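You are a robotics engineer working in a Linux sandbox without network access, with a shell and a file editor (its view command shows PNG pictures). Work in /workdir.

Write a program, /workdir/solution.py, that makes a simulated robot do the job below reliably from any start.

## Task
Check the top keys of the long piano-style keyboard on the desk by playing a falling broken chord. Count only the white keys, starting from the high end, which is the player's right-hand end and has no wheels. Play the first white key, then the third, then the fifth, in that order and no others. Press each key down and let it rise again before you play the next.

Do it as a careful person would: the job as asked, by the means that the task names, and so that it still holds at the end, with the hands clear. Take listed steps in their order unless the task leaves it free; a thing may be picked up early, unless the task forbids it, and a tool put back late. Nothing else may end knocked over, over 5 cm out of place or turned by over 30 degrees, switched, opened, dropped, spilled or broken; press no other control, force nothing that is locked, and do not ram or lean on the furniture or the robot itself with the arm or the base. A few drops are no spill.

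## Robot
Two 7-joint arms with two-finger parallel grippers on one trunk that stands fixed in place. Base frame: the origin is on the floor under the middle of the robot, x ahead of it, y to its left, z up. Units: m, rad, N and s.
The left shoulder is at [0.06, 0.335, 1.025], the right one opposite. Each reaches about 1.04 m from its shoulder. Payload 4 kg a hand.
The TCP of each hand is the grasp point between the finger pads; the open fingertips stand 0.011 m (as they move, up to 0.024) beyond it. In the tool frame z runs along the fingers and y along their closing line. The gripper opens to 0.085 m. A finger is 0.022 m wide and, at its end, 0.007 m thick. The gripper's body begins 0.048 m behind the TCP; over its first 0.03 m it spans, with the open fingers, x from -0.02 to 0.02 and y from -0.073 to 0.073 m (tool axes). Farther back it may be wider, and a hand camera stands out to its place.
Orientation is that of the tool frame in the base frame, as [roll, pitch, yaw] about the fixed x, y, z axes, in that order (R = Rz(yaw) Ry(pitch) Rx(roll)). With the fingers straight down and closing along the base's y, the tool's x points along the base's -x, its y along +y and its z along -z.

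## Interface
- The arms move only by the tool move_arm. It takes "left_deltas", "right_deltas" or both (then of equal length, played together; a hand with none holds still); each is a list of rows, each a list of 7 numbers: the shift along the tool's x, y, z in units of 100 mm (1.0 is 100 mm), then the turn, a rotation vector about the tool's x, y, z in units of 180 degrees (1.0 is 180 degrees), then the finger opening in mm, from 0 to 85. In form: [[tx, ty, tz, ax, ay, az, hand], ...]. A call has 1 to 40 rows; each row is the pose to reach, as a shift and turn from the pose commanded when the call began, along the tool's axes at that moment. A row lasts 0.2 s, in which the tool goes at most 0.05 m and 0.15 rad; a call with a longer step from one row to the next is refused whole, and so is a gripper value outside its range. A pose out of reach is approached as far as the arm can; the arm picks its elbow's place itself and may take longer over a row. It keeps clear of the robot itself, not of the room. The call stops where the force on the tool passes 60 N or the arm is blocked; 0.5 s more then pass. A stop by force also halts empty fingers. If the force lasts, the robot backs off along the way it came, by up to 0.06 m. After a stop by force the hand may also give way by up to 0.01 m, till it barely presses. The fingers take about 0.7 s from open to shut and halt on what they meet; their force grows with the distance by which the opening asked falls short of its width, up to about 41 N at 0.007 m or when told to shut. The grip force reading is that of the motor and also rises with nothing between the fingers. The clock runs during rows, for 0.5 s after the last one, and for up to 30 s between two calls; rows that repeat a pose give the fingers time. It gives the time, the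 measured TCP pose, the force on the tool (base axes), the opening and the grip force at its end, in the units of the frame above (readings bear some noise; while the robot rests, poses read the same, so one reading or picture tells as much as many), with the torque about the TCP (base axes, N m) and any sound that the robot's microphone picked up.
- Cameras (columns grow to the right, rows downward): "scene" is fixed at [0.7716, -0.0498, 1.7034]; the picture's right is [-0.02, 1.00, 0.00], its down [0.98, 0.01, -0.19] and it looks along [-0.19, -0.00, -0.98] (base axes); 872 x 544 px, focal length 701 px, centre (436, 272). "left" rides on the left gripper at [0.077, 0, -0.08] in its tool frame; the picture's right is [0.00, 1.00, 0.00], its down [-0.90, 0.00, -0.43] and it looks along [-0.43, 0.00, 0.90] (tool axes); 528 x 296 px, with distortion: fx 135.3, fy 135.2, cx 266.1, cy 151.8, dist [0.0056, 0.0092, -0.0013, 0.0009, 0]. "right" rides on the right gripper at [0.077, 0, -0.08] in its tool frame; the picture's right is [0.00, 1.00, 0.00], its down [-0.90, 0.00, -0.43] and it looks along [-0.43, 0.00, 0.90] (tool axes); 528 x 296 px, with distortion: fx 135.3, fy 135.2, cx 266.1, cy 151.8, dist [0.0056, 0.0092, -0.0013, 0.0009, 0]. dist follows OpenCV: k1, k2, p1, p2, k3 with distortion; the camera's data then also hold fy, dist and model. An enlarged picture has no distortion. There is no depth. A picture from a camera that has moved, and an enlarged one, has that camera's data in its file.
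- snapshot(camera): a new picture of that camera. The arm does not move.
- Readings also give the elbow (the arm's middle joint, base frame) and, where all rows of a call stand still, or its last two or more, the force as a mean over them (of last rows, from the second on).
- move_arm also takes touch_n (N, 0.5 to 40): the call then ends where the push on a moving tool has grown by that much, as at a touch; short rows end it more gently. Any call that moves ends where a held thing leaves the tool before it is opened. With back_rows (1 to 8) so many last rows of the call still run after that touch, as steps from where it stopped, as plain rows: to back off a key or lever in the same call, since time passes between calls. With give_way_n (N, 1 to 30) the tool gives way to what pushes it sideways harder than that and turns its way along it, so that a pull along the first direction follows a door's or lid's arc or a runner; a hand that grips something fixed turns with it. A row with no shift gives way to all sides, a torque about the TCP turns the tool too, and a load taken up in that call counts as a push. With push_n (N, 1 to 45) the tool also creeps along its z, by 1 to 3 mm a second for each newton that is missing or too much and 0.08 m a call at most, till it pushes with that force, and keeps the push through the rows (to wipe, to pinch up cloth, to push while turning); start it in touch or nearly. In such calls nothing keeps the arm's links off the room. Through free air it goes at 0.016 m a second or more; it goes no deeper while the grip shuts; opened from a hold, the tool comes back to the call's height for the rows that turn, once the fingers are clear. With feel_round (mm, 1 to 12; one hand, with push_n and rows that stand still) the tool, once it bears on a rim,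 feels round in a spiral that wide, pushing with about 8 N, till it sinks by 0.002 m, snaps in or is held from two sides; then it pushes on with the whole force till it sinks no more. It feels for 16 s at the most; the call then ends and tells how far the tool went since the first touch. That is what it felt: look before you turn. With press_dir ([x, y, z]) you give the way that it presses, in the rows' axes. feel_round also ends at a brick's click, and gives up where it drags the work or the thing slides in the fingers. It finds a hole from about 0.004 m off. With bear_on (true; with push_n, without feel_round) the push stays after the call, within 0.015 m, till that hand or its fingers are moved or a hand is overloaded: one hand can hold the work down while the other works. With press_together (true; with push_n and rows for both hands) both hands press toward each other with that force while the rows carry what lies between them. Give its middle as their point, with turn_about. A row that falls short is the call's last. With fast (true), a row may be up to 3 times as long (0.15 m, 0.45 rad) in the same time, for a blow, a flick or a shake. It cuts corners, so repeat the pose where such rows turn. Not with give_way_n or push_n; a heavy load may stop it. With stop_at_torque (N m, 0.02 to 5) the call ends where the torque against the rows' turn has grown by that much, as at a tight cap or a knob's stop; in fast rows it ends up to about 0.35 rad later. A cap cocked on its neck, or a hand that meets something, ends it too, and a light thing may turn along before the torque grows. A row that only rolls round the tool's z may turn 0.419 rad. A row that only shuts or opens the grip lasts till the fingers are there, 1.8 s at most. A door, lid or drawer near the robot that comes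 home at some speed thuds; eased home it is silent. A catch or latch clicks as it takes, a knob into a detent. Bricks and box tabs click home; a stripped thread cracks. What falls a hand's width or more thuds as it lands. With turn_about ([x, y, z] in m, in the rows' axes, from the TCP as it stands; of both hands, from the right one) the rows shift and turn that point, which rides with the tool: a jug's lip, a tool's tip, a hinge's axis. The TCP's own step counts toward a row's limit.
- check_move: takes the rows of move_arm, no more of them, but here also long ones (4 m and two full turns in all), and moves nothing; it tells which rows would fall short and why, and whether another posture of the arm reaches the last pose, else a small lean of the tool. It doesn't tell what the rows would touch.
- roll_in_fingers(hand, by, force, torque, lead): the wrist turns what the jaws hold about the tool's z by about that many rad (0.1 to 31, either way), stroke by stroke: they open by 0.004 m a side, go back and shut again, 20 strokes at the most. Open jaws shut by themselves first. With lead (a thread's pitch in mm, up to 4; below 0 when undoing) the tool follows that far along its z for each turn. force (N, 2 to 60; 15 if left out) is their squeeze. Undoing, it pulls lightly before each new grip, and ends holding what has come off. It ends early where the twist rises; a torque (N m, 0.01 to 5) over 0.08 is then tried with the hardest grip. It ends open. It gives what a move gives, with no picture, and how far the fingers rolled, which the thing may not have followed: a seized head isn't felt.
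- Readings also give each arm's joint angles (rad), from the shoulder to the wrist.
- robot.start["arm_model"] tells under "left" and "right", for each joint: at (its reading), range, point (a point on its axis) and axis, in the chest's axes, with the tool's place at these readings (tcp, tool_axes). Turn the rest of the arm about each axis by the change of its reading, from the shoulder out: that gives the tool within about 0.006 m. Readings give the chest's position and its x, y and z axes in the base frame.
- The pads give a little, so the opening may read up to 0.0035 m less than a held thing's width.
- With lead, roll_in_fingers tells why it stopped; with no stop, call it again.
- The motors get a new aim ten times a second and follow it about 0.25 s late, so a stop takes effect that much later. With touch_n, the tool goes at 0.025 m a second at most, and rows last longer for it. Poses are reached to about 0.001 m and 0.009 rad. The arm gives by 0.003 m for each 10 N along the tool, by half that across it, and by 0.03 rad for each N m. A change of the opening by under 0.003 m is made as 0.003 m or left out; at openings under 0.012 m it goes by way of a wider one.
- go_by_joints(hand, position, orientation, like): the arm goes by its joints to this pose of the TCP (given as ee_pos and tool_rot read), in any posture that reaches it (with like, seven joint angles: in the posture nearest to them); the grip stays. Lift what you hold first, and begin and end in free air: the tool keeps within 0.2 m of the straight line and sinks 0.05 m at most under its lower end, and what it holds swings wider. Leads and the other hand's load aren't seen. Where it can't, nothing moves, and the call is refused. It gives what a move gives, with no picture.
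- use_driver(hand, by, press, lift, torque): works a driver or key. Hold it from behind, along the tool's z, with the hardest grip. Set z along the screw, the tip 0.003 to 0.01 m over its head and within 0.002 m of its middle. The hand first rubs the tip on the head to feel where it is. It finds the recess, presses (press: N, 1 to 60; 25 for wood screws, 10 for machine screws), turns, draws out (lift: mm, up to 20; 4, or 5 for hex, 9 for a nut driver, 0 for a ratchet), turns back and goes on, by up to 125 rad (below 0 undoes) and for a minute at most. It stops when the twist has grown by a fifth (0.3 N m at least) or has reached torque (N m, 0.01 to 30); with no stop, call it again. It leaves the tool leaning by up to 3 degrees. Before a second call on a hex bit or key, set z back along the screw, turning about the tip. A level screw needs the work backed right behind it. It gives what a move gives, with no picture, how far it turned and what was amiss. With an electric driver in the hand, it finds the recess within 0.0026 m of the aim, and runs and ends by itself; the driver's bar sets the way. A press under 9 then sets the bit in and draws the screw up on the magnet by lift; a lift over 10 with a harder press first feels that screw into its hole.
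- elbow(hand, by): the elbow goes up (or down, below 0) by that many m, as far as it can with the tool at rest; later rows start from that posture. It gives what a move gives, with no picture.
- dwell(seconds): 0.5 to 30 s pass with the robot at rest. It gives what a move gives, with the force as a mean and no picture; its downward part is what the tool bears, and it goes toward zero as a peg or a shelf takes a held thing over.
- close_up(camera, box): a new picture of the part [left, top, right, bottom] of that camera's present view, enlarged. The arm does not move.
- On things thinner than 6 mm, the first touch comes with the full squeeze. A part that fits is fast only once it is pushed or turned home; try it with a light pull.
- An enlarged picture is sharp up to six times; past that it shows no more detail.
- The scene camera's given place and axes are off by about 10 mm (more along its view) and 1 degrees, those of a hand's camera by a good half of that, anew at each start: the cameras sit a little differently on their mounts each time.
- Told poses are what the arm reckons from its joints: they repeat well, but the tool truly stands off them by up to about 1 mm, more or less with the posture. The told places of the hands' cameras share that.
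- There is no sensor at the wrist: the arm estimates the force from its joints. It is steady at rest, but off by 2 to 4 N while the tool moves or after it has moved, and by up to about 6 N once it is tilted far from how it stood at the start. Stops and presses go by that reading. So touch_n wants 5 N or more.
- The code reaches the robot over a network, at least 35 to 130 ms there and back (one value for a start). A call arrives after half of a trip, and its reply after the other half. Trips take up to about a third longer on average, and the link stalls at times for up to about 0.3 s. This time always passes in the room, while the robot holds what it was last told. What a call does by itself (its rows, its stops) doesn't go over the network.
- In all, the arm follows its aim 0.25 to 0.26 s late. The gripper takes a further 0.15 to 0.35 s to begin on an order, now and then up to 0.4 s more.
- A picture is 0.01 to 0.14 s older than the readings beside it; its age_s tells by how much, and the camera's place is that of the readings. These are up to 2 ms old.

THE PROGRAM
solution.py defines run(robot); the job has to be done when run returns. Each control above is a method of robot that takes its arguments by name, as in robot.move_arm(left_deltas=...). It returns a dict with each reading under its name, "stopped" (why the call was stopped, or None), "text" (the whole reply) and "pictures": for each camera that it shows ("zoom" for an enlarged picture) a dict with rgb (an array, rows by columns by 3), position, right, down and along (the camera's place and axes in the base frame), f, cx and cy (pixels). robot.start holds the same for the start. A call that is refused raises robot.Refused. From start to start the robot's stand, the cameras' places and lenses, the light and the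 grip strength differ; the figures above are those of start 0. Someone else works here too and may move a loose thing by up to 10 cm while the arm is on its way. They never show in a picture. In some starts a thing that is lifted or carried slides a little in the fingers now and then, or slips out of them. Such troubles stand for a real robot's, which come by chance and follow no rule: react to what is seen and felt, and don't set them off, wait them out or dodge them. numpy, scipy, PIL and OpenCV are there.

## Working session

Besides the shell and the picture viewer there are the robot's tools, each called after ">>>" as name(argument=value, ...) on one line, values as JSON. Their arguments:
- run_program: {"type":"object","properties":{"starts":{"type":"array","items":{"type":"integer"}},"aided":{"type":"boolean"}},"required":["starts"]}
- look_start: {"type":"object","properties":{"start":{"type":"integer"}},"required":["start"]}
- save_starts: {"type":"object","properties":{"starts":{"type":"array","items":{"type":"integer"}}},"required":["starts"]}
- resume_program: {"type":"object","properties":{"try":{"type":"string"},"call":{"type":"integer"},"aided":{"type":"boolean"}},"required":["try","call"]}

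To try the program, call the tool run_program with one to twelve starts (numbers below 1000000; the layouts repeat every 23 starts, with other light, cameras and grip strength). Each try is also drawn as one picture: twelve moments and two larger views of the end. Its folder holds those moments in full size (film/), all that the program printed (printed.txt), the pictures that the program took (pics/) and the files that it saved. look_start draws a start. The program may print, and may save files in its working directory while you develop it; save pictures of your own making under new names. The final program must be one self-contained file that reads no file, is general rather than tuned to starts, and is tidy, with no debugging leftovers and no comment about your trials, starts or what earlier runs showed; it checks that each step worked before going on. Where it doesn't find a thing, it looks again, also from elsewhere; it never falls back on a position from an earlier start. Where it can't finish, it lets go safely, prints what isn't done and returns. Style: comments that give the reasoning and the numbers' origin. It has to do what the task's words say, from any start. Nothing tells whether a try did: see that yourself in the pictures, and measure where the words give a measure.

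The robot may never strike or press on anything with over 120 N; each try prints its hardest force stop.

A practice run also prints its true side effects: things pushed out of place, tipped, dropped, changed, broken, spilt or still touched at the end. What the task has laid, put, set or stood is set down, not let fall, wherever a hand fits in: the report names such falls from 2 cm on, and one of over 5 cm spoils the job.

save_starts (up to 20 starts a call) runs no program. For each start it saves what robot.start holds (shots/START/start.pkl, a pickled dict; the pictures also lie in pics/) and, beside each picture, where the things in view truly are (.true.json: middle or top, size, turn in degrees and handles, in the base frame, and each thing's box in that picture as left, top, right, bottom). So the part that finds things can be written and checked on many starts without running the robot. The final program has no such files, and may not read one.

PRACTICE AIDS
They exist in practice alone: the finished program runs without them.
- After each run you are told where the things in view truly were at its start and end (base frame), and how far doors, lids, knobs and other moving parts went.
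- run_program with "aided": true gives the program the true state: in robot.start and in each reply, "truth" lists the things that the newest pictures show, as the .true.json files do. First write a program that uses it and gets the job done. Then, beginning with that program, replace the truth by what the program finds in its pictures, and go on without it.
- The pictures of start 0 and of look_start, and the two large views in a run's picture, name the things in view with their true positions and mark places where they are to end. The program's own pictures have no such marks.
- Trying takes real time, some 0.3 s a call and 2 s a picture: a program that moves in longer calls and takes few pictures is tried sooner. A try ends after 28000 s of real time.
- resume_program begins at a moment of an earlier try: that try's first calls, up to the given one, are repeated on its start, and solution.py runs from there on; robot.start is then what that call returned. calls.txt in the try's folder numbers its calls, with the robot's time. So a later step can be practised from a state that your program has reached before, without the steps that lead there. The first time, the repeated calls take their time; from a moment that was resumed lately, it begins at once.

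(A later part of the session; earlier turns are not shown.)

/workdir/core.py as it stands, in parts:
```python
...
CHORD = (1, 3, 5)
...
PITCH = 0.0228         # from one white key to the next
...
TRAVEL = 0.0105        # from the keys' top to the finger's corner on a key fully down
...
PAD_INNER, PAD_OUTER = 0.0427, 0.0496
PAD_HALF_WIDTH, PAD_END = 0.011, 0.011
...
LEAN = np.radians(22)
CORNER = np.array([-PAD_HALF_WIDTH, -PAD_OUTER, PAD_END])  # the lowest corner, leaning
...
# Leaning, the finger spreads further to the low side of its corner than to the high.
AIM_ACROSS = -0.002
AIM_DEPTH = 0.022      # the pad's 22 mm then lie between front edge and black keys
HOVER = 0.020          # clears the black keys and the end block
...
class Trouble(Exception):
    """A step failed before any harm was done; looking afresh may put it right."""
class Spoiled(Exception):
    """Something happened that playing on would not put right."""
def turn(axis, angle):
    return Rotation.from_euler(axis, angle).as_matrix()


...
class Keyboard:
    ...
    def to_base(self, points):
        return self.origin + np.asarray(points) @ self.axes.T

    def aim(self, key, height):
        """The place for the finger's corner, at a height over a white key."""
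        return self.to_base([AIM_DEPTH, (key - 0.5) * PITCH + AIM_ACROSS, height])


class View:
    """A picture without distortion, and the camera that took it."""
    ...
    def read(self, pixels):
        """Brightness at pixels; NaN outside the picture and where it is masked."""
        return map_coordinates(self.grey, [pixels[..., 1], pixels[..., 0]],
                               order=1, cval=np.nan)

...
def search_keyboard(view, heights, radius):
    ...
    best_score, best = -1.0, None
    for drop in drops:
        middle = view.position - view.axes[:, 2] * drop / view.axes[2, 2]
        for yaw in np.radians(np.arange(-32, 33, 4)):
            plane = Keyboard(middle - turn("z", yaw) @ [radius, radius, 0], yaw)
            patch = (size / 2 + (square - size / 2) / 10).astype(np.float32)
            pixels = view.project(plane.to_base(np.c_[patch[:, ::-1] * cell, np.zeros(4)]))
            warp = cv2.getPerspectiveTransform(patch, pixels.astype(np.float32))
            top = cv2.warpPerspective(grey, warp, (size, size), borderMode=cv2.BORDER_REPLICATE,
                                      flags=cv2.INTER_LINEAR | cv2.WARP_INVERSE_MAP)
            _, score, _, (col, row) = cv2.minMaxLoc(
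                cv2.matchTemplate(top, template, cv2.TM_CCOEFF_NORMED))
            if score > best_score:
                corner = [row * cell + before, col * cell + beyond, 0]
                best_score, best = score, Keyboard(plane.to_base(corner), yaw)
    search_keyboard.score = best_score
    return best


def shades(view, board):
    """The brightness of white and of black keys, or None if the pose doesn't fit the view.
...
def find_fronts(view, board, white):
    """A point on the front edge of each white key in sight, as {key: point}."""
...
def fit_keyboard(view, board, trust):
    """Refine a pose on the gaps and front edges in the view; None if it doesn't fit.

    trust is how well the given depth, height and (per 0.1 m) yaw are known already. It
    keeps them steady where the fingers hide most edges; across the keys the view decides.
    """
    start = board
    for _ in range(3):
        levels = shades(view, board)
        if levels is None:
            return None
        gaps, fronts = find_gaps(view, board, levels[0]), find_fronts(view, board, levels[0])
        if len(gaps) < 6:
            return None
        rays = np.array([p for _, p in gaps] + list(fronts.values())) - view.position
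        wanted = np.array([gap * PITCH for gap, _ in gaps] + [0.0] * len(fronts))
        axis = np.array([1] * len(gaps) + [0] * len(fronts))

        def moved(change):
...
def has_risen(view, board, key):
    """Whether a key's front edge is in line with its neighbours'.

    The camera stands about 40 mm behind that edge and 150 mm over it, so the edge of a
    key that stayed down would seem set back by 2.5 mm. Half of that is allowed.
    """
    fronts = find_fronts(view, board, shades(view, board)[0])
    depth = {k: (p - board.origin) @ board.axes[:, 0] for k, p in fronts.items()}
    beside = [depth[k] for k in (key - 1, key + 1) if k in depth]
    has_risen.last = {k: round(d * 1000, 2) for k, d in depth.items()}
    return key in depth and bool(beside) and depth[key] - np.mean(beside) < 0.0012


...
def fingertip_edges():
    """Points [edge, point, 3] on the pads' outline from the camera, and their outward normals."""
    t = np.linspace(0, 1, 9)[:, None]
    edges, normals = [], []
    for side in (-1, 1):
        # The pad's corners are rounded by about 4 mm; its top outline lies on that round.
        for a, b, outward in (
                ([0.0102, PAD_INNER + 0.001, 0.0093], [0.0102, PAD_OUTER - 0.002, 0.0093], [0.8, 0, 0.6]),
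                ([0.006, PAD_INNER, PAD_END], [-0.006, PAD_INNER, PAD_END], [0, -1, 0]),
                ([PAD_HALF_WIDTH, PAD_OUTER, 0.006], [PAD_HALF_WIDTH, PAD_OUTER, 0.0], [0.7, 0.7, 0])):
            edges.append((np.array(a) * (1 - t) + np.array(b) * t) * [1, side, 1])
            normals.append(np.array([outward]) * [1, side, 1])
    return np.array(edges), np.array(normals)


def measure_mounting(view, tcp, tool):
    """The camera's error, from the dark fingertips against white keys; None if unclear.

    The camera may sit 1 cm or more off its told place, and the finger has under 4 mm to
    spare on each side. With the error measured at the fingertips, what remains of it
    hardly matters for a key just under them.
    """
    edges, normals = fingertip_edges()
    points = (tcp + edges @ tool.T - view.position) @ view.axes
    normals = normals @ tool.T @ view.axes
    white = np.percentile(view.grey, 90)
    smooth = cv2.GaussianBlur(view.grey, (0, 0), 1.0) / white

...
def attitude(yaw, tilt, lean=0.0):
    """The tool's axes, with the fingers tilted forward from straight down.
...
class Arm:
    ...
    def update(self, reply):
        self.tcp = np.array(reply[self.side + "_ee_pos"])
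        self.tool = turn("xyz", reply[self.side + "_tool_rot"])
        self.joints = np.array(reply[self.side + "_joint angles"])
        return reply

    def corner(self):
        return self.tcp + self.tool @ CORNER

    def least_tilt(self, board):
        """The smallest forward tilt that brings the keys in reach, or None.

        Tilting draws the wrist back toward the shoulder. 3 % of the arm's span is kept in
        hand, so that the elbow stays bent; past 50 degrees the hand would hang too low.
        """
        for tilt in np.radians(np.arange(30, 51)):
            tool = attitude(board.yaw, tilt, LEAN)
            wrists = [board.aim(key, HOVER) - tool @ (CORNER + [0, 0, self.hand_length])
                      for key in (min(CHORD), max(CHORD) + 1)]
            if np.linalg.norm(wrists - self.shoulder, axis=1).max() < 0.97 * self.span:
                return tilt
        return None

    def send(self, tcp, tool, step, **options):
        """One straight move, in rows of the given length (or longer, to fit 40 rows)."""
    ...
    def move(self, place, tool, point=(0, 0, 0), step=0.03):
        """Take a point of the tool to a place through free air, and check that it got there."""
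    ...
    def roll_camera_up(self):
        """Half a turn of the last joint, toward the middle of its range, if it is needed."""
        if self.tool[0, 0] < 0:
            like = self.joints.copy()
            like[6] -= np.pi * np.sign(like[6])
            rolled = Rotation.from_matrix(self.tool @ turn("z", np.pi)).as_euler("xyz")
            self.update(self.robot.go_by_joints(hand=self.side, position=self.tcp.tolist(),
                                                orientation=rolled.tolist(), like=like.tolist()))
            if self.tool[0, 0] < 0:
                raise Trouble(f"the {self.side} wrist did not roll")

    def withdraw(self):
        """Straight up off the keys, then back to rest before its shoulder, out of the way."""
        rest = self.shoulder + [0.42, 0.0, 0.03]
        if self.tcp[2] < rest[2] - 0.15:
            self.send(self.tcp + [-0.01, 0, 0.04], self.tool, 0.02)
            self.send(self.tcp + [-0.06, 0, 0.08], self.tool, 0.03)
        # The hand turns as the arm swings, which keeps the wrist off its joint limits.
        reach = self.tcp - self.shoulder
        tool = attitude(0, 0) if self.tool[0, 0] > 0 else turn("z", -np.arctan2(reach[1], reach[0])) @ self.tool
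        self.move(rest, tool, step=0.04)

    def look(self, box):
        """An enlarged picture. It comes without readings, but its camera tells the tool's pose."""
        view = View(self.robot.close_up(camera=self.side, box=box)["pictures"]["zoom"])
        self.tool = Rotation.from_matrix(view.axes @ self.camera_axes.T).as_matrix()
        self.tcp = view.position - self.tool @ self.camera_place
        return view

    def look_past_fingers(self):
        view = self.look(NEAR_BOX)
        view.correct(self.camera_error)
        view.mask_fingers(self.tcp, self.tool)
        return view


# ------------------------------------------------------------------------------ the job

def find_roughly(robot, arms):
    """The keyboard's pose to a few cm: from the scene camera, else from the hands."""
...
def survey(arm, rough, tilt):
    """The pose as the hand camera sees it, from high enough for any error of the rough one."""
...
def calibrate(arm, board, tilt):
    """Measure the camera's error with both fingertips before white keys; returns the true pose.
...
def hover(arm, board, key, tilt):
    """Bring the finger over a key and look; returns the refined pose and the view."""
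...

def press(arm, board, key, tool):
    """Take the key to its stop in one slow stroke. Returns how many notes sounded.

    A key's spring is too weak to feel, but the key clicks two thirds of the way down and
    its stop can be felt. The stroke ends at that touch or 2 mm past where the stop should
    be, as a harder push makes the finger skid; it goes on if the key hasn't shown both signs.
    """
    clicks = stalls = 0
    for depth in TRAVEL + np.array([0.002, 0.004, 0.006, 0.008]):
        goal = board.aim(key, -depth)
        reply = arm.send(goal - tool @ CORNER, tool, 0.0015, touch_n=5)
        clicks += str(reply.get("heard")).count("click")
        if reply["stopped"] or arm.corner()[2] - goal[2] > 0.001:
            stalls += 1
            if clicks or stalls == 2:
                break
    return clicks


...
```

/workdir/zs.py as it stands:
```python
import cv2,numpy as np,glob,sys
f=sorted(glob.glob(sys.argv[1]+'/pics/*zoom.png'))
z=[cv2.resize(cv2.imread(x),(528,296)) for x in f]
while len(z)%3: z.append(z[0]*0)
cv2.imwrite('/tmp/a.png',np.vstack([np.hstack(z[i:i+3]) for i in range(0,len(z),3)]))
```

```bash
cd /workdir && cp core.py core_v1.py && python3 - <<'EOF'
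import re
s = open('core.py').read()
def rep(a, b):
    global s
    assert s.count(a) == 1, (s.count(a), a)
    s = s.replace(a, b)
s = re.sub(r'(?m)^    \w+\.(last|score) = .*\n', '', s)
rep('AIM_ACROSS = -0.002\n', 'AIM_ACROSS = -0.0025\n')
rep('''            top = cv2.warpPerspective(grey, warp, (size, size), borderMode=cv2.BORDER_REPLICATE,
                                      flags=cv2.INTER_LINEAR | cv2.WARP_INVERSE_MAP)
''', '''            top = cv2.warpPerspective(grey, warp, (size, size),
                                      borderMode=cv2.BORDER_REPLICATE,
                                      flags=cv2.INTER_LINEAR | cv2.WARP_INVERSE_MAP)
''')
rep('''    fronts = find_fronts(view, board, shades(view, board)[0])
    depth =''', '''    levels = shades(view, board)
    fronts = find_fronts(view, board, levels[0]) if levels else {}
    depth =''')
rep('''        for a, b, outward in (
                ([0.0102, PAD_INNER + 0.001, 0.0093], [0.0102, PAD_OUTER - 0.002, 0.0093], [0.8, 0, 0.6]),
                ([0.006, PAD_INNER, PAD_END], [-0.006, PAD_INNER, PAD_END], [0, -1, 0]),
                ([PAD_HALF_WIDTH, PAD_OUTER, 0.006], [PAD_HALF_WIDTH, PAD_OUTER, 0.0], [0.7, 0.7, 0])):
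''', '''        for a, b, outward in (top, inner, outer):
''')
rep('''        # The pad's corners are rounded by about 4 mm; its top outline lies on that round.
''', '')
rep('''    """Points [edge, point, 3] on the pads' outline from the camera, and their outward normals."""
''', '''    """Points [edge, point, 3] on the pads' outline in the camera, and outward normals."""
    # Each edge's ends and normal. The pad's corners are rounded by about 4 mm, and its top
    # outline lies on that round.
    top = [0.0102, PAD_INNER + 0.001, 0.0093], [0.0102, PAD_OUTER - 0.002, 0.0093], [0.8, 0, 0.6]
    inner = [0.006, PAD_INNER, PAD_END], [-0.006, PAD_INNER, PAD_END], [0, -1, 0]
    outer = [PAD_HALF_WIDTH, PAD_OUTER, 0.006], [PAD_HALF_WIDTH, PAD_OUTER, 0], [0.7, 0.7, 0]
''')
rep('''and the finger has under 4 mm to
    spare on each side.''', '''and the finger has only 3 mm to
    spare on each side.''')
a = s.index('    def withdraw(self):'); b = s.index('    def look_past_fingers')
s = s[:a] + '''    def withdraw(self):
        """Straight up off the keys, then to rest before its shoulder. True if it got there."""
        rest = self.shoulder + [0.42, 0.0, 0.03]
        if self.tcp[2] < rest[2] - 0.15:
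            self.send(self.tcp + [-0.01, 0, 0.04], self.tool, 0.02)
            self.send(self.tcp + [-0.06, 0, 0.08], self.tool, 0.03)
        if np.linalg.norm(self.tcp - rest) > 0.02:
            # The hand turns as the arm swings, which keeps the wrist off its joint limits.
            reach = self.tcp - self.shoulder
            swung = turn("z", -np.arctan2(reach[1], reach[0])) @ self.tool
            self.send(rest, attitude(0, 0) if self.camera_on_top() else swung, 0.04)
        return np.linalg.norm(self.tcp - rest) < 0.02

    def look(self, box):
        """An enlarged picture, taken once the arm has settled.

        The camera is placed by the arm's reading, which the moves go by as well: the place
        told with the picture can differ from that by a millimetre or two.
        """
        self.update(self.robot.dwell(seconds=0.5))
        view = View(self.robot.close_up(camera=self.side, box=box)["pictures"]["zoom"])
        view.position = self.tcp + self.tool @ self.camera_place
        view.axes = self.tool @ self.camera_axes
        return view

''' + s[b:]
rep('''        if self.tool[0, 0] < 0:
            like =''', '''        if not self.camera_on_top():
            like =''')
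rep('''            if self.tool[0, 0] < 0:
                raise''', '''            if not self.camera_on_top():
                raise''')
rep('''    def least_tilt(self, board):''', '''    def camera_on_top(self):
        """Whether the camera's side of the hand faces forward, and so up once it tilts."""
        return self.tool[0, 0] > 0

    def least_tilt(self, board):''')
a = s.index('def press(arm')
s = s[:a] + '''def line_up(arm, board, key, tool):
    """Bring the finger to within 1 mm just over the key, so that the stroke is straight down."""
    for _ in range(4):
        arm.move(board.aim(key, 0.008), tool, CORNER, step=0.006)
        if abs((arm.corner() - board.aim(key, 0)) @ board.axes[:, 1]) < 0.001:
            return
    raise Trouble(f"the finger does not line up with key {key}")


def press(arm, board, key, tool):
    """Take the key down to its stop and lift the finger off. Returns how many notes sounded.

    A key's spring is too weak to feel, but the key clicks two thirds of the way down and
    its stop holds the finger back. The stroke aims only 2 mm past where the stop should
    be, as a harder push makes the finger skid, and goes deeper if it meets nothing. The
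    force reading is off by up to 4 N in motion, so a touch alone is not taken for the stop.
    """
    replies, depth, sunk = [], TRAVEL + 0.002, -HOVER

    def notes():
        return sum(str(reply.get("heard")).count("click") for reply in replies)

    while depth < TRAVEL + 0.009 and len(replies) < 8:
        goal = board.aim(key, -depth) - tool @ CORNER
        replies.append(arm.send(goal, tool, 0.0015, touch_n=6))
        before, sunk = sunk, board.origin[2] - arm.corner()[2]
        if not replies[-1]["stopped"] and sunk > depth - 0.001:
            depth += 0.002
        elif (notes() and sunk > TRAVEL - 0.002) or sunk < before + 0.001:
            break
    replies.append(arm.send(board.aim(key, HOVER) - tool @ CORNER, tool, 0.008))
    return notes()


def play(arm, board, tilt, played):
    """Play the keys of the chord that are not yet in played, and add them to it."""
    while True:
        to_play = [key for key in CHORD if key not in played]
        # From over the next key, or one key on after the last, the played key is in view.
        key = to_play[0] if to_play else played[-1] + 1
        board, view = hover(arm, board, key, tilt)
        if played and not has_risen(view, board, played[-1]):
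            raise Trouble(f"key {played[-1]} was not seen to rise again")
        if not to_play:
            return
        tool = attitude(board.yaw, tilt, LEAN)
        line_up(arm, board, key, tool)
        notes = press(arm, board, key, tool)
        if notes == 0:
            raise Trouble(f"key {key} did not sound")
        played.append(key)
        if notes > 1:
            raise Spoiled(f"{notes} notes sounded at key {key}")
        if arm.corner()[2] < board.origin[2] + HOVER / 2:
            raise Trouble(f"the finger did not lift off key {key}")


def attempt(robot, arms, played):
    """Find the keyboard afresh and play what is left, with the hand that reaches it best."""
    rough = find_roughly(robot, arms)
    arm = min(arms, key=lambda a: a.least_tilt(rough) or np.inf)
    arm.roll_camera_up()
    tilt = arm.least_tilt(rough) or np.radians(45)
    board = calibrate(arm, survey(arm, rough, tilt), tilt)
    tilt = arm.least_tilt(board)
    if tilt is None:
        raise Trouble(f"the keys are out of the {arm.side} hand's reach")
    play(arm, board, tilt, played)


def run(robot):
    arms = [Arm(robot, "right"), Arm(robot, "left")]
    played, done = [], False
    for _ in range(4):
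        # At rest, the arms leave the scene camera a free view of the keys.
        for arm in arms:
            arm.withdraw()
        try:
            attempt(robot, arms, played)
            done = True
            break
        except (Trouble, robot.Refused) as trouble:
            print(f"Backing off: {trouble}.")
        except Spoiled as fault:
            print(f"Stopping: {fault}.")
            break
    for arm in arms:
        if not arm.withdraw():
            print(f"The {arm.side} hand did not get back to rest.")
    if done:
        print(f"Done: played white keys {played} from the high end, and each rose again.")
    else:
        print(f"Not done: of white keys {list(CHORD)}, those played are {played}.")
'''
open('core.py', 'w').write(s)
EOF
cat > debug_tail.py <<'EOF'


# ---- debug wrapper
import pickle
_run = run
LOG = []
def _wrap(name, after):
    fn = globals()[name]
    def w(*a, **k):
        out = fn(*a, **k)
        after(out, a, k, w)
        return out
    globals()[name] = w
TRUE = {}
def _err(b):
    if b is None: return None
    p = b.to_base([0.023, PITCH / 2, 0])
    return ' '.join('%.1f' % v for v in ((p - TRUE.get('C6', 0)) * 1000)) + ' y%.1f' % np.degrees(b.yaw)
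_wrap('search_keyboard', lambda o, a, k, w: print('S', _err(o), end='|'))
_wrap('fit_keyboard', lambda o, a, k, w: print('F', _err(o), end='|'))
_wrap('measure_mounting', lambda o, a, k, w: print('M', None if o is None else np.round(o * 1000).astype(int), end='|'))
class Spy:
    def __init__(s, r): s.r = r; s.start = r.start; s.Refused = r.Refused
    def __getattr__(s, n):
        def f(**k):
            o = getattr(s.r, n)(**k)
            LOG.append((n, k, o))
            for t in o.get('truth', []):
                if 'C6 piano' in t['name'] and abs(t['now']) < 0.1: TRUE['C6'] = np.array(t['handles'][0])
            if 'touch_n' in k:
                side = 'left' if 'left_deltas' in k else 'right'
                print('\n', side[0], o.get('heard'), 'stop' if o['stopped'] else '', {t['name'][:-10]: t['now'] for t in o.get('truth', []) if 'piano key' in t['name'] and t['now'] != 0}, end=' ')
            elif o.get('heard') or o.get('stopped') or 'out of reach' in o['text']: print('\n   !!', n, o.get('heard'), o['stopped'], [l for l in o['text'].split('\n') if 'reach' in l])
            return o
        return f
def run(robot):
    for t in robot.start.get('truth', []):
        if 'piano' in t['name']: TRUE[t['name'][:2]] = np.array(t['handles'][0])
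    try: _run(Spy(robot))
    finally: pickle.dump((robot.start, LOG), open('log.pkl', 'wb'))
EOF
cat core.py debug_tail.py > solution.py; python3 -c "import solution"; awk 'length>100' core.py
```

```text
(no output)
```

>>> run_program(starts=[3,2,5,17], aided=true)

```text
start 3: the program ran to its end; ended at 63 s after 35 calls; force stops 0; side effects: none; picture: runs/013_start3/film.png
truly, at the start (base frame, m): C6 piano key middle [0.882, -0.145, 0.791], turned to -0.0 degrees (shut 0.0, open 3.0); A5 piano key middle [0.87, -0.099, 0.791], turned to -0.0 degrees (shut 0.0, open 3.0); F5 piano key middle [0.877, -0.052, 0.791], turned to -0.0 degrees (shut 0.0, open 3.0); shortcut pad solo button middle [0.688, -0.258, 0.806], slid to -0.0 (shut 0.0, open 0.002); shortcut pad mono button middle [0.688, -0.258, 0.786], slid to -0.0 (shut 0.0, open 0.002); shortcut pad mute button middle [0.708, -0.242, 0.806], slid to -0.0 (shut 0.0, open 0.002); shortcut pad next button middle [0.688, -0.258, 0.766], slid to -0.0 (shut 0.0, open 0.002); shortcut pad new button middle [0.708, -0.242, 0.786], slid to -0.0 (shut 0.0, open 0.002); shortcut pad mark button middle [0.729, -0.226, 0.806], slid to -0.0 (shut 0.0, open 0.002); Right typing key middle [0.68, 0.131, 0.775], slid to -0.0 (shut 0.0, open 0.004); Down typing key middle [0.681, 0.151, 0.775], slid to -0.0 (shut 0.0, open 0.004); Left typing key middle [0.681, 0.171, 0.775], slid to -0.0 (shut 0.0, open 0.004); RCtrl typing key middle [0.682, 0.191, 0.775], slid to -0.0 (shut 0.0, open 0.004); shortcut pad back button middle [0.708, -0.242, 0.766], slid to -0.0 (shut 0.0, open 0.002); shortcut pad middle [0.735, -0.255, 0.789], turned -142.0 degrees; Menu typing key middle [0.682, 0.211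, 0.775], slid to -0.0 (shut 0.0, open 0.004)
truly, at the end (base frame, m): C6 piano key middle [0.882, -0.145, 0.791], turned to -0.0 degrees (shut 0.0, open 3.0); A5 piano key middle [0.87, -0.099, 0.791], turned to -0.0 degrees (shut 0.0, open 3.0); F5 piano key middle [0.877, -0.052, 0.791], turned to -0.0 degrees (shut 0.0, open 3.0); shortcut pad solo button middle [0.688, -0.258, 0.806], slid to -0.0 (shut 0.0, open 0.002); Space typing key middle [0.685, 0.303, 0.775], slid to -0.0 (shut 0.0, open 0.004); Alt typing key middle [0.687, 0.378, 0.775], slid to -0.0 (shut 0.0, open 0.004); shortcut pad mono button middle [0.688, -0.258, 0.786], slid to -0.0 (shut 0.0, open 0.002); shortcut pad mute button middle [0.708, -0.242, 0.806], slid to -0.0 (shut 0.0, open 0.002); Fn typing key middle [0.687, 0.403, 0.775], slid to -0.0 (shut 0.0, open 0.004); V typing key middle [0.706, 0.325, 0.776], slid to -0.0 (shut 0.0, open 0.004); C typing key middle [0.706, 0.345, 0.776], slid to -0.0 (shut 0.0, open 0.004); B typing key middle [0.705, 0.305, 0.776], slid to -0.0 (shut 0.0, open 0.004); X typing key middle [0.707, 0.365, 0.776], slid to -0.0 (shut 0.0, open 0.004); Ctrl typing key middle [0.688, 0.428, 0.775], slid to -0.0 (shut 0.0, open 0.004); AltGr typing key middle [0.683, 0.231, 0.775], slid to -0.0 (shut 0.0, open 0.004); N typing key middle [0.705, 0.285, 0.776], slid to -0.0 (shut 0.0, open 0.004)
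truly, parts that move: C6 piano key turns from 0 (shut) to 3 (open) degrees: -0 at the start, -0 to 3.2 on the way, -0 at the end; A5 piano key turns from 0 (shut) to 3 (open) degrees: -0 at the start, -0 to 3.2 on the way, -0 at the end; F5 piano key turns from 0 (shut) to 3 (open) degrees: -0 at the start, -0 to 3.2 on the way, -0 at the end; shortcut pad solo button slides from 0 (shut) to 2 (open) mm: -0 at the start, -0 to -0 on the way, -0 at the end; shortcut pad mono button slides from 0 (shut) to 2 (open) mm: -0 at the start, -0 to -0 on the way, -0 at the end; shortcut pad mute button slides from 0 (shut) to 2 (open) mm: -0 at the start, -0 to -0 on the way, -0 at the end; shortcut pad next button slides from 0 (shut) to 2 (open) mm: -0 at the start, -0 to -0 on the way, -0 at the end; shortcut pad new button slides from 0 (shut) to 2 (open) mm: -0 at the start, -0 to -0 on the way, -0 at the end
S -20.3 -3.6 -11.1 y0.0|S 0.9 6.4 0.9 y0.0|F 1.2 6.2 0.8 y-0.1|M [ 6  1 -1 -2]|F 3.3 -0.2 1.7 y-0.1|F 3.3 0.2 1.6 y0.0|
 r click  {'C6': 3.2} F 3.2 0.1 1.7 y-0.1|
 r click  {'A5': 3.2} F 3.4 0.4 1.5 y-0.0|
 r click  {'F5': 3.2} F 3.2 0.1 1.7 y-0.1|Done: played white keys [1, 3, 5] from the high end, and each rose again.

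start 2: the program ran to its end; ended at 58 s after 34 calls; force stops 0; side effects: none; picture: runs/013_start2/film.png
truly, at the start (base frame, m): C6 piano key middle [0.882, -0.095, 0.791], turned to -0.0 degrees (shut 0.0, open 3.0); A5 piano key middle [0.87, -0.049, 0.791], turned to -0.0 degrees (shut 0.0, open 3.0); F5 piano key middle [0.877, -0.002, 0.791], turned to -0.0 degrees (shut 0.0, open 3.0); shortcut pad solo button middle [0.688, -0.208, 0.806], slid to -0.0 (shut 0.0, open 0.002); Right typing key middle [0.68, 0.181, 0.775], slid to -0.0 (shut 0.0, open 0.004); Down typing key middle [0.681, 0.201, 0.775], slid to -0.0 (shut 0.0, open 0.004); Left typing key middle [0.681, 0.221, 0.775], slid to -0.0 (shut 0.0, open 0.004); RCtrl typing key middle [0.682, 0.241, 0.775], slid to -0.0 (shut 0.0, open 0.004); shortcut pad mono button middle [0.688, -0.208, 0.786], slid to -0.0 (shut 0.0, open 0.002); Menu typing key middle [0.682, 0.261, 0.775], slid to -0.0 (shut 0.0, open 0.004); PgDn typing key middle [0.701, 0.18, 0.776], slid to -0.0 (shut 0.0, open 0.004); Up typing key middle [0.701, 0.2, 0.776], slid to -0.0 (shut 0.0, open 0.004); RShift typing key middle [0.702, 0.228, 0.776], slid to -0.0 (shut 0.0, open 0.004); shortcut pad mute button middle [0.708, -0.192, 0.806], slid to -0.0 (shut 0.0, open 0.002); AltGr typing key middle [0.683, 0.281, 0.775], slid to -0.0 (shut 0.0, open 0.004); slash typing key middle [0.703, 0.255, 0.776], slid to -0.0 (shut 0.0, open 0.004)
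truly, at the end (base frame, m): C6 piano key middle [0.882, -0.095, 0.791], turned to -0.0 degrees (shut 0.0, open 3.0); A5 piano key middle [0.87, -0.049, 0.791], turned to -0.0 degrees (shut 0.0, open 3.0); F5 piano key middle [0.877, -0.002, 0.791], turned to -0.0 degrees (shut 0.0, open 3.0); Space typing key middle [0.685, 0.353, 0.775], slid to -0.0 (shut 0.0, open 0.004); AltGr typing key middle [0.683, 0.281, 0.775], slid to -0.0 (shut 0.0, open 0.004); shortcut pad solo button middle [0.688, -0.208, 0.806], slid to -0.0 (shut 0.0, open 0.002); Menu typing key middle [0.682, 0.261, 0.775], slid to -0.0 (shut 0.0, open 0.004); RCtrl typing key middle [0.682, 0.241, 0.775], slid to -0.0 (shut 0.0, open 0.004); N typing key middle [0.705, 0.335, 0.776], slid to -0.0 (shut 0.0, open 0.004); M typing key middle [0.704, 0.315, 0.776], slid to -0.0 (shut 0.0, open 0.004); B typing key middle [0.705, 0.355, 0.776], slid to -0.0 (shut 0.0, open 0.004); comma typing key middle [0.704, 0.295, 0.776], slid to -0.0 (shut 0.0, open 0.004); Alt typing key middle [0.687, 0.428, 0.775], slid to -0.0 (shut 0.0, open 0.004); V typing key middle [0.706, 0.375, 0.776], slid to -0.0 (shut 0.0, open 0.004); dot typing key middle [0.703, 0.275, 0.776], slid to -0.0 (shut 0.0, open 0.004); Left typing key middle [0.681, 0.221, 0.775], slid to -0.0 (shut 0.0, open 0.004)
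truly, parts that move: C6 piano key turns from 0 (shut) to 3 (open) degrees: -0 at the start, -0 to 3.2 on the way, -0 at the end; A5 piano key turns from 0 (shut) to 3 (open) degrees: -0 at the start, -0 to 3.2 on the way, -0 at the end; F5 piano key turns from 0 (shut) to 3 (open) degrees: -0 at the start, -0 to 3.2 on the way, -0 at the end; shortcut pad solo button slides from 0 (shut) to 2 (open) mm: -0 at the start, -0 to -0 on the way, -0 at the end; Right typing key slides from 0 (shut) to 4 (open) mm: -0 at the start, -0 to -0 on the way, -0 at the end; Down typing key slides from 0 (shut) to 4 (open) mm: -0 at the start, -0 to -0 on the way, -0 at the end; Left typing key slides from 0 (shut) to 4 (open) mm: -0 at the start, -0 to -0 on the way, -0 at the end; RCtrl typing key slides from 0 (shut) to 4 (open) mm: -0 at the start, -0 to -0 on the way, -0 at the end
S 13.8 6.6 -0.4 y0.0|S 11.0 3.9 -10.0 y0.0|F 9.0 4.2 -5.1 y-0.0|M [ 4  8 -7  2]|F 1.8 0.3 -0.0 y-0.2|F 1.8 0.3 -0.1 y-0.1|
 l click  {'C6': 3.2} F 2.2 0.4 -0.3 y-0.2|
 l click  {'A5': 3.2} F 2.1 0.2 -0.1 y-0.3|
 l click  {'F5': 3.2} F 2.1 0.5 -0.1 y-0.2|Done: played white keys [1, 3, 5] from the high end, and each rose again.

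start 5: the program ran to its end; ended at 58 s after 34 calls; force stops 0; side effects: none; picture: runs/013_start5/film.png
truly, at the start (base frame, m): C6 piano key middle [0.882, -0.095, 0.791], turned to -0.0 degrees (shut 0.0, open 3.0); A5 piano key middle [0.87, -0.049, 0.791], turned to -0.0 degrees (shut 0.0, open 3.0); F5 piano key middle [0.877, -0.002, 0.791], turned to -0.0 degrees (shut 0.0, open 3.0); shortcut pad solo button middle [0.688, -0.208, 0.806], slid to -0.0 (shut 0.0, open 0.002); shortcut pad mono button middle [0.688, -0.208, 0.786], slid to -0.0 (shut 0.0, open 0.002); shortcut pad mute button middle [0.708, -0.192, 0.806], slid to -0.0 (shut 0.0, open 0.002); shortcut pad next button middle [0.688, -0.208, 0.766], slid to -0.0 (shut 0.0, open 0.002); shortcut pad new button middle [0.708, -0.192, 0.786], slid to -0.0 (shut 0.0, open 0.002); shortcut pad mark button middle [0.729, -0.176, 0.806], slid to -0.0 (shut 0.0, open 0.002); shortcut pad back button middle [0.708, -0.192, 0.766], slid to -0.0 (shut 0.0, open 0.002); shortcut pad middle [0.735, -0.205, 0.789], turned -142.0 degrees; shortcut pad bounce button middle [0.729, -0.176, 0.786], slid to -0.0 (shut 0.0, open 0.002); shortcut pad click button middle [0.749, -0.16, 0.806], slid to -0.0 (shut 0.0, open 0.002); Left typing key middle [0.681, 0.221, 0.775], slid to -0.0 (shut 0.0, open 0.004); Down typing key middle [0.681, 0.201, 0.775], slid to -0.0 (shut 0.0, open 0.004); RCtrl typing key middle [0.682, 0.241, 0.775], slid to -0.0 (shut 0.0, open 0.004)
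truly, at the end (base frame, m): C6 piano key middle [0.882, -0.095, 0.791], turned to -0.0 degrees (shut 0.0, open 3.0); A5 piano key middle [0.87, -0.049, 0.791], turned to -0.0 degrees (shut 0.0, open 3.0); F5 piano key middle [0.877, -0.002, 0.791], turned to -0.0 degrees (shut 0.0, open 3.0); Space typing key middle [0.685, 0.353, 0.775], slid to -0.0 (shut 0.0, open 0.004); AltGr typing key middle [0.683, 0.281, 0.775], slid to -0.0 (shut 0.0, open 0.004); shortcut pad solo button middle [0.688, -0.208, 0.806], slid to -0.0 (shut 0.0, open 0.002); Menu typing key middle [0.682, 0.261, 0.775], slid to -0.0 (shut 0.0, open 0.004); RCtrl typing key middle [0.682, 0.241, 0.775], slid to -0.0 (shut 0.0, open 0.004); N typing key middle [0.705, 0.335, 0.776], slid to -0.0 (shut 0.0, open 0.004); M typing key middle [0.704, 0.315, 0.776], slid to -0.0 (shut 0.0, open 0.004); B typing key middle [0.705, 0.355, 0.776], slid to -0.0 (shut 0.0, open 0.004); comma typing key middle [0.704, 0.295, 0.776], slid to -0.0 (shut 0.0, open 0.004); Alt typing key middle [0.687, 0.428, 0.775], slid to -0.0 (shut 0.0, open 0.004); V typing key middle [0.706, 0.375, 0.776], slid to -0.0 (shut 0.0, open 0.004); dot typing key middle [0.703, 0.275, 0.776], slid to -0.0 (shut 0.0, open 0.004); Left typing key middle [0.681, 0.221, 0.775], slid to -0.0 (shut 0.0, open 0.004)
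truly, parts that move: C6 piano key turns from 0 (shut) to 3 (open) degrees: -0 at the start, -0 to 3.2 on the way, -0 at the end; A5 piano key turns from 0 (shut) to 3 (open) degrees: -0 at the start, -0 to 3.2 on the way, -0 at the end; F5 piano key turns from 0 (shut) to 3 (open) degrees: -0 at the start, -0 to 3.2 on the way, -0 at the end; shortcut pad solo button slides from 0 (shut) to 2 (open) mm: -0 at the start, -0 to -0 on the way, -0 at the end; shortcut pad mono button slides from 0 (shut) to 2 (open) mm: -0 at the start, -0 to -0 on the way, -0 at the end; shortcut pad mute button slides from 0 (shut) to 2 (open) mm: -0 at the start, -0 to -0 on the way, -0 at the end; shortcut pad next button slides from 0 (shut) to 2 (open) mm: -0 at the start, -0 to -0 on the way, -0 at the end; shortcut pad new button slides from 0 (shut) to 2 (open) mm: -0 at the start, -0 to -0 on the way, -0 at the end
S 10.9 5.5 -35.3 y0.0|S -7.2 8.1 -8.9 y0.0|F -7.7 7.5 -7.5 y0.3|M [ 6 -9 -5  4]|F 1.8 1.1 -0.9 y-0.1|F 1.8 1.3 -0.9 y-0.1|
 l click  {'C6': 3.2} F 2.2 1.5 -0.6 y-0.2|
 l click  {'A5': 3.2} F 1.9 1.3 -0.8 y-0.2|
 l click  {'F5': 3.2} F 2.0 1.2 -1.3 y-0.2|Done: played white keys [1, 3, 5] from the high end, and each rose again.

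start 17: the program ran to its end; ended at 60 s after 34 calls; force stops 0; side effects: none; picture: runs/013_start17/film.png
truly, at the start (base frame, m): C6 piano key middle [0.882, -0.095, 0.791], turned to -0.0 degrees (shut 0.0, open 3.0); A5 piano key middle [0.87, -0.049, 0.791], turned to -0.0 degrees (shut 0.0, open 3.0); F5 piano key middle [0.877, -0.002, 0.791], turned to -0.0 degrees (shut 0.0, open 3.0); shortcut pad solo button middle [0.688, -0.208, 0.806], slid to -0.0 (shut 0.0, open 0.002); shortcut pad mute button middle [0.708, -0.192, 0.806], slid to -0.0 (shut 0.0, open 0.002); shortcut pad mono button middle [0.688, -0.208, 0.786], slid to -0.0 (shut 0.0, open 0.002); shortcut pad new button middle [0.708, -0.192, 0.786], slid to -0.0 (shut 0.0, open 0.002); shortcut pad next button middle [0.688, -0.208, 0.766], slid to -0.0 (shut 0.0, open 0.002); shortcut pad mark button middle [0.729, -0.176, 0.806], slid to -0.0 (shut 0.0, open 0.002); shortcut pad back button middle [0.708, -0.192, 0.766], slid to -0.0 (shut 0.0, open 0.002); shortcut pad bounce button middle [0.729, -0.176, 0.786], slid to -0.0 (shut 0.0, open 0.002); shortcut pad middle [0.735, -0.205, 0.789], turned -142.0 degrees; shortcut pad click button middle [0.749, -0.16, 0.806], slid to -0.0 (shut 0.0, open 0.002); shortcut pad zoom button middle [0.729, -0.176, 0.766], slid to -0.0 (shut 0.0, open 0.002); shortcut pad arm button middle [0.749, -0.16, 0.786], slid to -0.0 (shut 0.0, open 0.002); shortcut pad dim button middle [0.749, -0.16, 0.766], slid to -0.0 (shut 0.0, open 0.002)
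truly, at the end (base frame, m): C6 piano key middle [0.882, -0.095, 0.791], turned to -0.0 degrees (shut 0.0, open 3.0); A5 piano key middle [0.87, -0.049, 0.791], turned to -0.0 degrees (shut 0.0, open 3.0); F5 piano key middle [0.877, -0.002, 0.791], turned to -0.0 degrees (shut 0.0, open 3.0); Space typing key middle [0.685, 0.353, 0.775], slid to -0.0 (shut 0.0, open 0.004); shortcut pad solo button middle [0.688, -0.208, 0.806], slid to -0.0 (shut 0.0, open 0.002); AltGr typing key middle [0.683, 0.281, 0.775], slid to -0.0 (shut 0.0, open 0.004); Menu typing key middle [0.682, 0.261, 0.775], slid to -0.0 (shut 0.0, open 0.004); RCtrl typing key middle [0.682, 0.241, 0.775], slid to -0.0 (shut 0.0, open 0.004); N typing key middle [0.705, 0.335, 0.776], slid to -0.0 (shut 0.0, open 0.004); M typing key middle [0.704, 0.315, 0.776], slid to -0.0 (shut 0.0, open 0.004); B typing key middle [0.705, 0.355, 0.776], slid to -0.0 (shut 0.0, open 0.004); comma typing key middle [0.704, 0.295, 0.776], slid to -0.0 (shut 0.0, open 0.004); Alt typing key middle [0.687, 0.428, 0.775], slid to -0.0 (shut 0.0, open 0.004); V typing key middle [0.706, 0.375, 0.776], slid to -0.0 (shut 0.0, open 0.004); dot typing key middle [0.703, 0.275, 0.776], slid to -0.0 (shut 0.0, open 0.004); Left typing key middle [0.681, 0.221, 0.775], slid to -0.0 (shut 0.0, open 0.004)
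truly, parts that move: C6 piano key turns from 0 (shut) to 3 (open) degrees: -0 at the start, -0 to 3.2 on the way, -0 at the end; A5 piano key turns from 0 (shut) to 3 (open) degrees: -0 at the start, -0 to 3.2 on the way, -0 at the end; F5 piano key turns from 0 (shut) to 3 (open) degrees: -0 at the start, -0 to 3.2 on the way, -0 at the end; shortcut pad solo button slides from 0 (shut) to 2 (open) mm: -0 at the start, -0 to -0 on the way, -0 at the end; shortcut pad mute button slides from 0 (shut) to 2 (open) mm: -0 at the start, -0 to -0 on the way, -0 at the end; shortcut pad mono button slides from 0 (shut) to 2 (open) mm: -0 at the start, -0 to -0 on the way, -0 at the end; shortcut pad new button slides from 0 (shut) to 2 (open) mm: -0 at the start, -0 to -0 on the way, -0 at the end; shortcut pad next button slides from 0 (shut) to 2 (open) mm: -0 at the start, -0 to -0 on the way, -0 at the end
S 9.0 -8.0 -0.9 y0.0|S 1.8 0.8 -1.0 y0.0|F -0.0 1.5 4.1 y-0.4|M [ 1  1  3 -9]|F 2.8 0.4 0.5 y0.2|F 2.8 0.6 0.5 y0.1|
 l click  {'C6': 3.2} F 2.7 0.2 0.8 y0.0|
 l click  {'A5': 3.2} F 2.6 0.5 0.8 y-0.2|
 l click  {'F5': 3.2} F 2.5 0.3 0.5 y-0.1|Done: played white keys [1, 3, 5] from the high end, and each rose again.
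```

View /workdir/runs/013_start5/film.png

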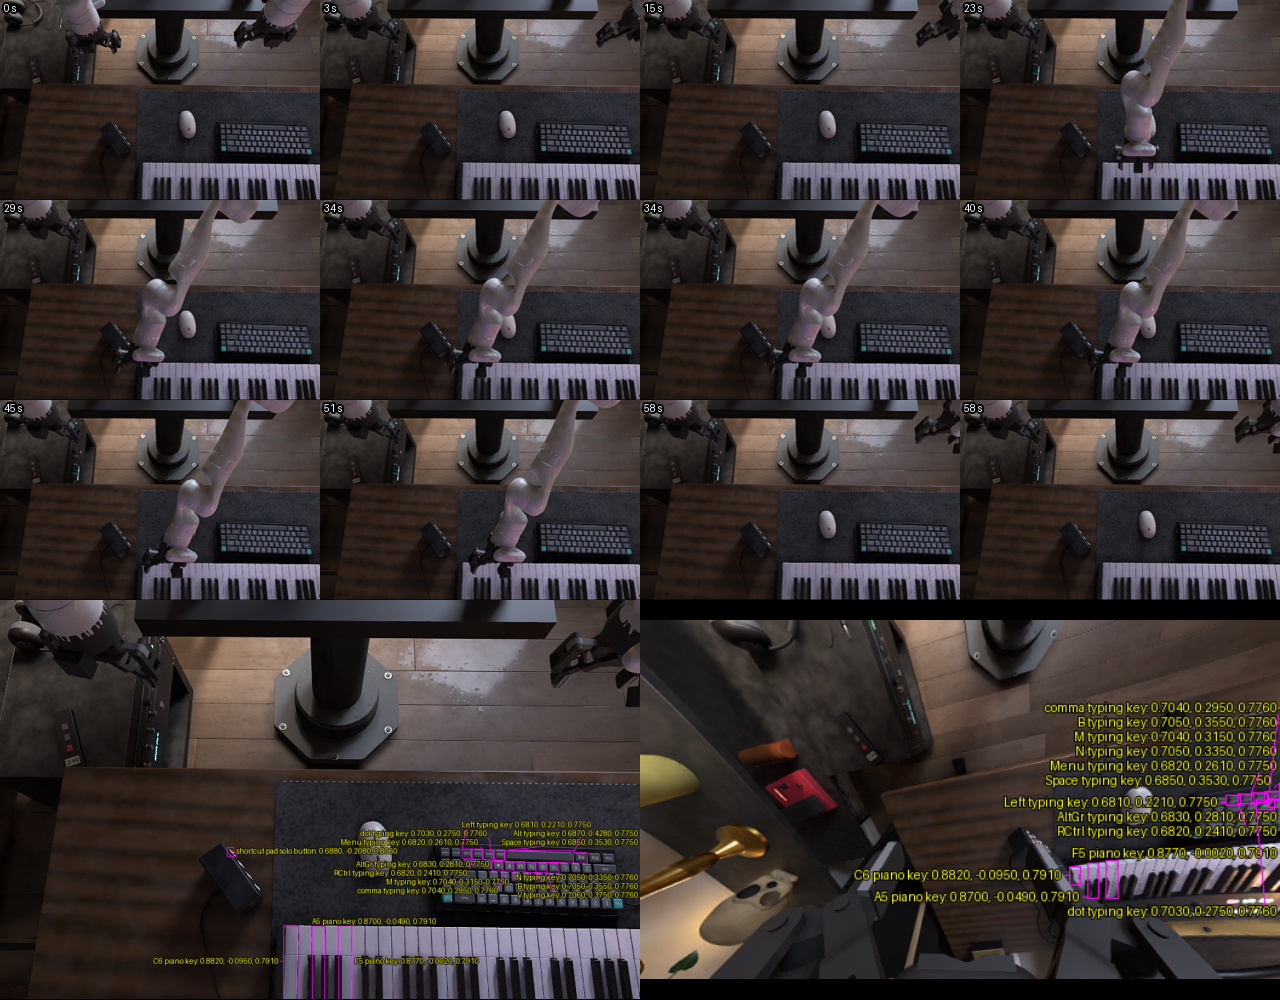

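```bash
cd /workdir && cat runs/013_start5/calls.txt | cut -c1-160; ls runs/013_start5/film; python3 zs.py runs/013_start5
```

```text
1 1.3 s move_arm
2 2.5 s move_arm
3 2.5 s snapshot
4 14.8 s go_by_joints
5 18.6 s move_arm
6 19.6 s dwell
7 19.7 s close_up
8 22.6 s move_arm
9 23.7 s dwell
10 23.7 s close_up
11 26.3 s move_arm
12 27.3 s dwell
13 27.4 s close_up
14 28.6 s move_arm
15 31.9 s move_arm
16 33.3 s move_arm
17 34.5 s move_arm
18 35.5 s dwell
19 35.6 s close_up
20 36.6 s move_arm
21 40.0 s move_arm
22 41.3 s move_arm
23 42.6 s move_arm
24 43.7 s dwell
25 43.8 s close_up
26 45.0 s move_arm
27 48.3 s move_arm
28 49.8 s move_arm
29 50.7 s move_arm
30 51.8 s dwell
31 51.9 s close_up
32 53.2 s move_arm
33 54.7 s move_arm
34 57.9 s move_arm
00_0s.png
01_3s.png
02_15s.png
03_23s.png
04_29s.png
05_34s.png
06_34s.png
07_40s.png
08_45s.png
09_51s.png
10_58s.png
11_58s.png
```

>>> save_starts(starts=[100,101,102,103,104,105,106,107,108,109,110,111,112,113,114,115,116,117,118,119])

```text
shots/100: start.pkl, pics/000_scene.true.json, pics/000_right.true.json, pics/000_left.true.json
shots/101: start.pkl, pics/000_scene.true.json, pics/000_right.true.json, pics/000_left.true.json
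shots/102: start.pkl, pics/000_scene.true.json, pics/000_right.true.json, pics/000_left.true.json
shots/103: start.pkl, pics/000_scene.true.json, pics/000_right.true.json, pics/000_left.true.json
shots/104: start.pkl, pics/000_scene.true.json, pics/000_right.true.json, pics/000_left.true.json
shots/105: start.pkl, pics/000_scene.true.json, pics/000_right.true.json, pics/000_left.true.json
shots/106: start.pkl, pics/000_scene.true.json, pics/000_right.true.json, pics/000_left.true.json
shots/107: start.pkl, pics/000_scene.true.json, pics/000_right.true.json, pics/000_left.true.json
shots/108: start.pkl, pics/000_scene.true.json, pics/000_right.true.json, pics/000_left.true.json
shots/109: start.pkl, pics/000_scene.true.json, pics/000_right.true.json, pics/000_left.true.json
shots/110: start.pkl, pics/000_scene.true.json, pics/000_right.true.json, pics/000_left.true.json
shots/111: start.pkl, pics/000_scene.true.json, pics/000_right.true.json, pics/000_left.true.json
shots/112: start.pkl, pics/000_scene.true.json, pics/000_right.true.json, pics/000_left.true.json
shots/113: start.pkl, pics/000_scene.true.json, pics/000_right.true.json, pics/000_left.true.json
shots/114: start.pkl, pics/000_scene.true.json, pics/000_right.true.json, pics/000_left.true.json
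shots/115: start.pkl, pics/000_scene.true.json, pics/000_right.true.json, pics/000_left.true.json
shots/116: start.pkl, pics/000_scene.true.json, pics/000_right.true.json, pics/000_left.true.json
shots/117: start.pkl, pics/000_scene.true.json, pics/000_right.true.json, pics/000_left.true.json
shots/118: start.pkl, pics/000_scene.true.json, pics/000_right.true.json, pics/000_left.true.json
shots/119: start.pkl, pics/000_scene.true.json, pics/000_right.true.json, pics/000_left.true.json
```

>>> save_starts(starts=[5000,5001,5002,5003,5004,5005,5006,5007,5008,5009,5010,5011,5012,5013,5014,5015,5016,5017,5018,5019])

```text
shots/5000: start.pkl, pics/000_scene.true.json, pics/000_right.true.json, pics/000_left.true.json
shots/5001: start.pkl, pics/000_scene.true.json, pics/000_right.true.json, pics/000_left.true.json
shots/5002: start.pkl, pics/000_scene.true.json, pics/000_right.true.json, pics/000_left.true.json
shots/5003: start.pkl, pics/000_scene.true.json, pics/000_right.true.json, pics/000_left.true.json
shots/5004: start.pkl, pics/000_scene.true.json, pics/000_right.true.json, pics/000_left.true.json
shots/5005: start.pkl, pics/000_scene.true.json, pics/000_right.true.json, pics/000_left.true.json
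shots/5006: start.pkl, pics/000_scene.true.json, pics/000_right.true.json, pics/000_left.true.json
shots/5007: start.pkl, pics/000_scene.true.json, pics/000_right.true.json, pics/000_left.true.json
shots/5008: start.pkl, pics/000_scene.true.json, pics/000_right.true.json, pics/000_left.true.json
shots/5009: start.pkl, pics/000_scene.true.json, pics/000_right.true.json, pics/000_left.true.json
shots/5010: start.pkl, pics/000_scene.true.json, pics/000_right.true.json, pics/000_left.true.json
shots/5011: start.pkl, pics/000_scene.true.json, pics/000_right.true.json, pics/000_left.true.json
shots/5012: start.pkl, pics/000_scene.true.json, pics/000_right.true.json, pics/000_left.true.json
shots/5013: start.pkl, pics/000_scene.true.json, pics/000_right.true.json, pics/000_left.true.json
shots/5014: start.pkl, pics/000_scene.true.json, pics/000_right.true.json, pics/000_left.true.json
shots/5015: start.pkl, pics/000_scene.true.json, pics/000_right.true.json, pics/000_left.true.json
shots/5016: start.pkl, pics/000_scene.true.json, pics/000_right.true.json, pics/000_left.true.json
shots/5017: start.pkl, pics/000_scene.true.json, pics/000_right.true.json, pics/000_left.true.json
shots/5018: start.pkl, pics/000_scene.true.json, pics/000_right.true.json, pics/000_left.true.json
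shots/5019: start.pkl, pics/000_scene.true.json, pics/000_right.true.json, pics/000_left.true.json
```

```bash
cd /workdir && cat t_scene.py; nproc
```

```text
import pickle,json,time,sys,numpy as np,core
for s in map(int,sys.argv[1:]):
    d=pickle.load(open(f'shots/{s}/start.pkl','rb'))
    t=json.load(open(f'shots/{s}/pics/000_scene.true.json'))
    c=[x for x in t['things'] if x['name'].startswith('C6')][0]['handles'][0]
    v=core.View(d['pictures']['scene']); t0=time.time()
    b=core.search_keyboard(v,(0.65,0.95),0.6)
    ok=core.shades(v,b)
    print(s,round(time.time()-t0,1),round(core.search_keyboard.score,2),((b.to_base([0.023,0.0115,0])-c)*1000).round(),round(np.degrees(b.yaw)),ok is not None,core.shades.last)
2
```

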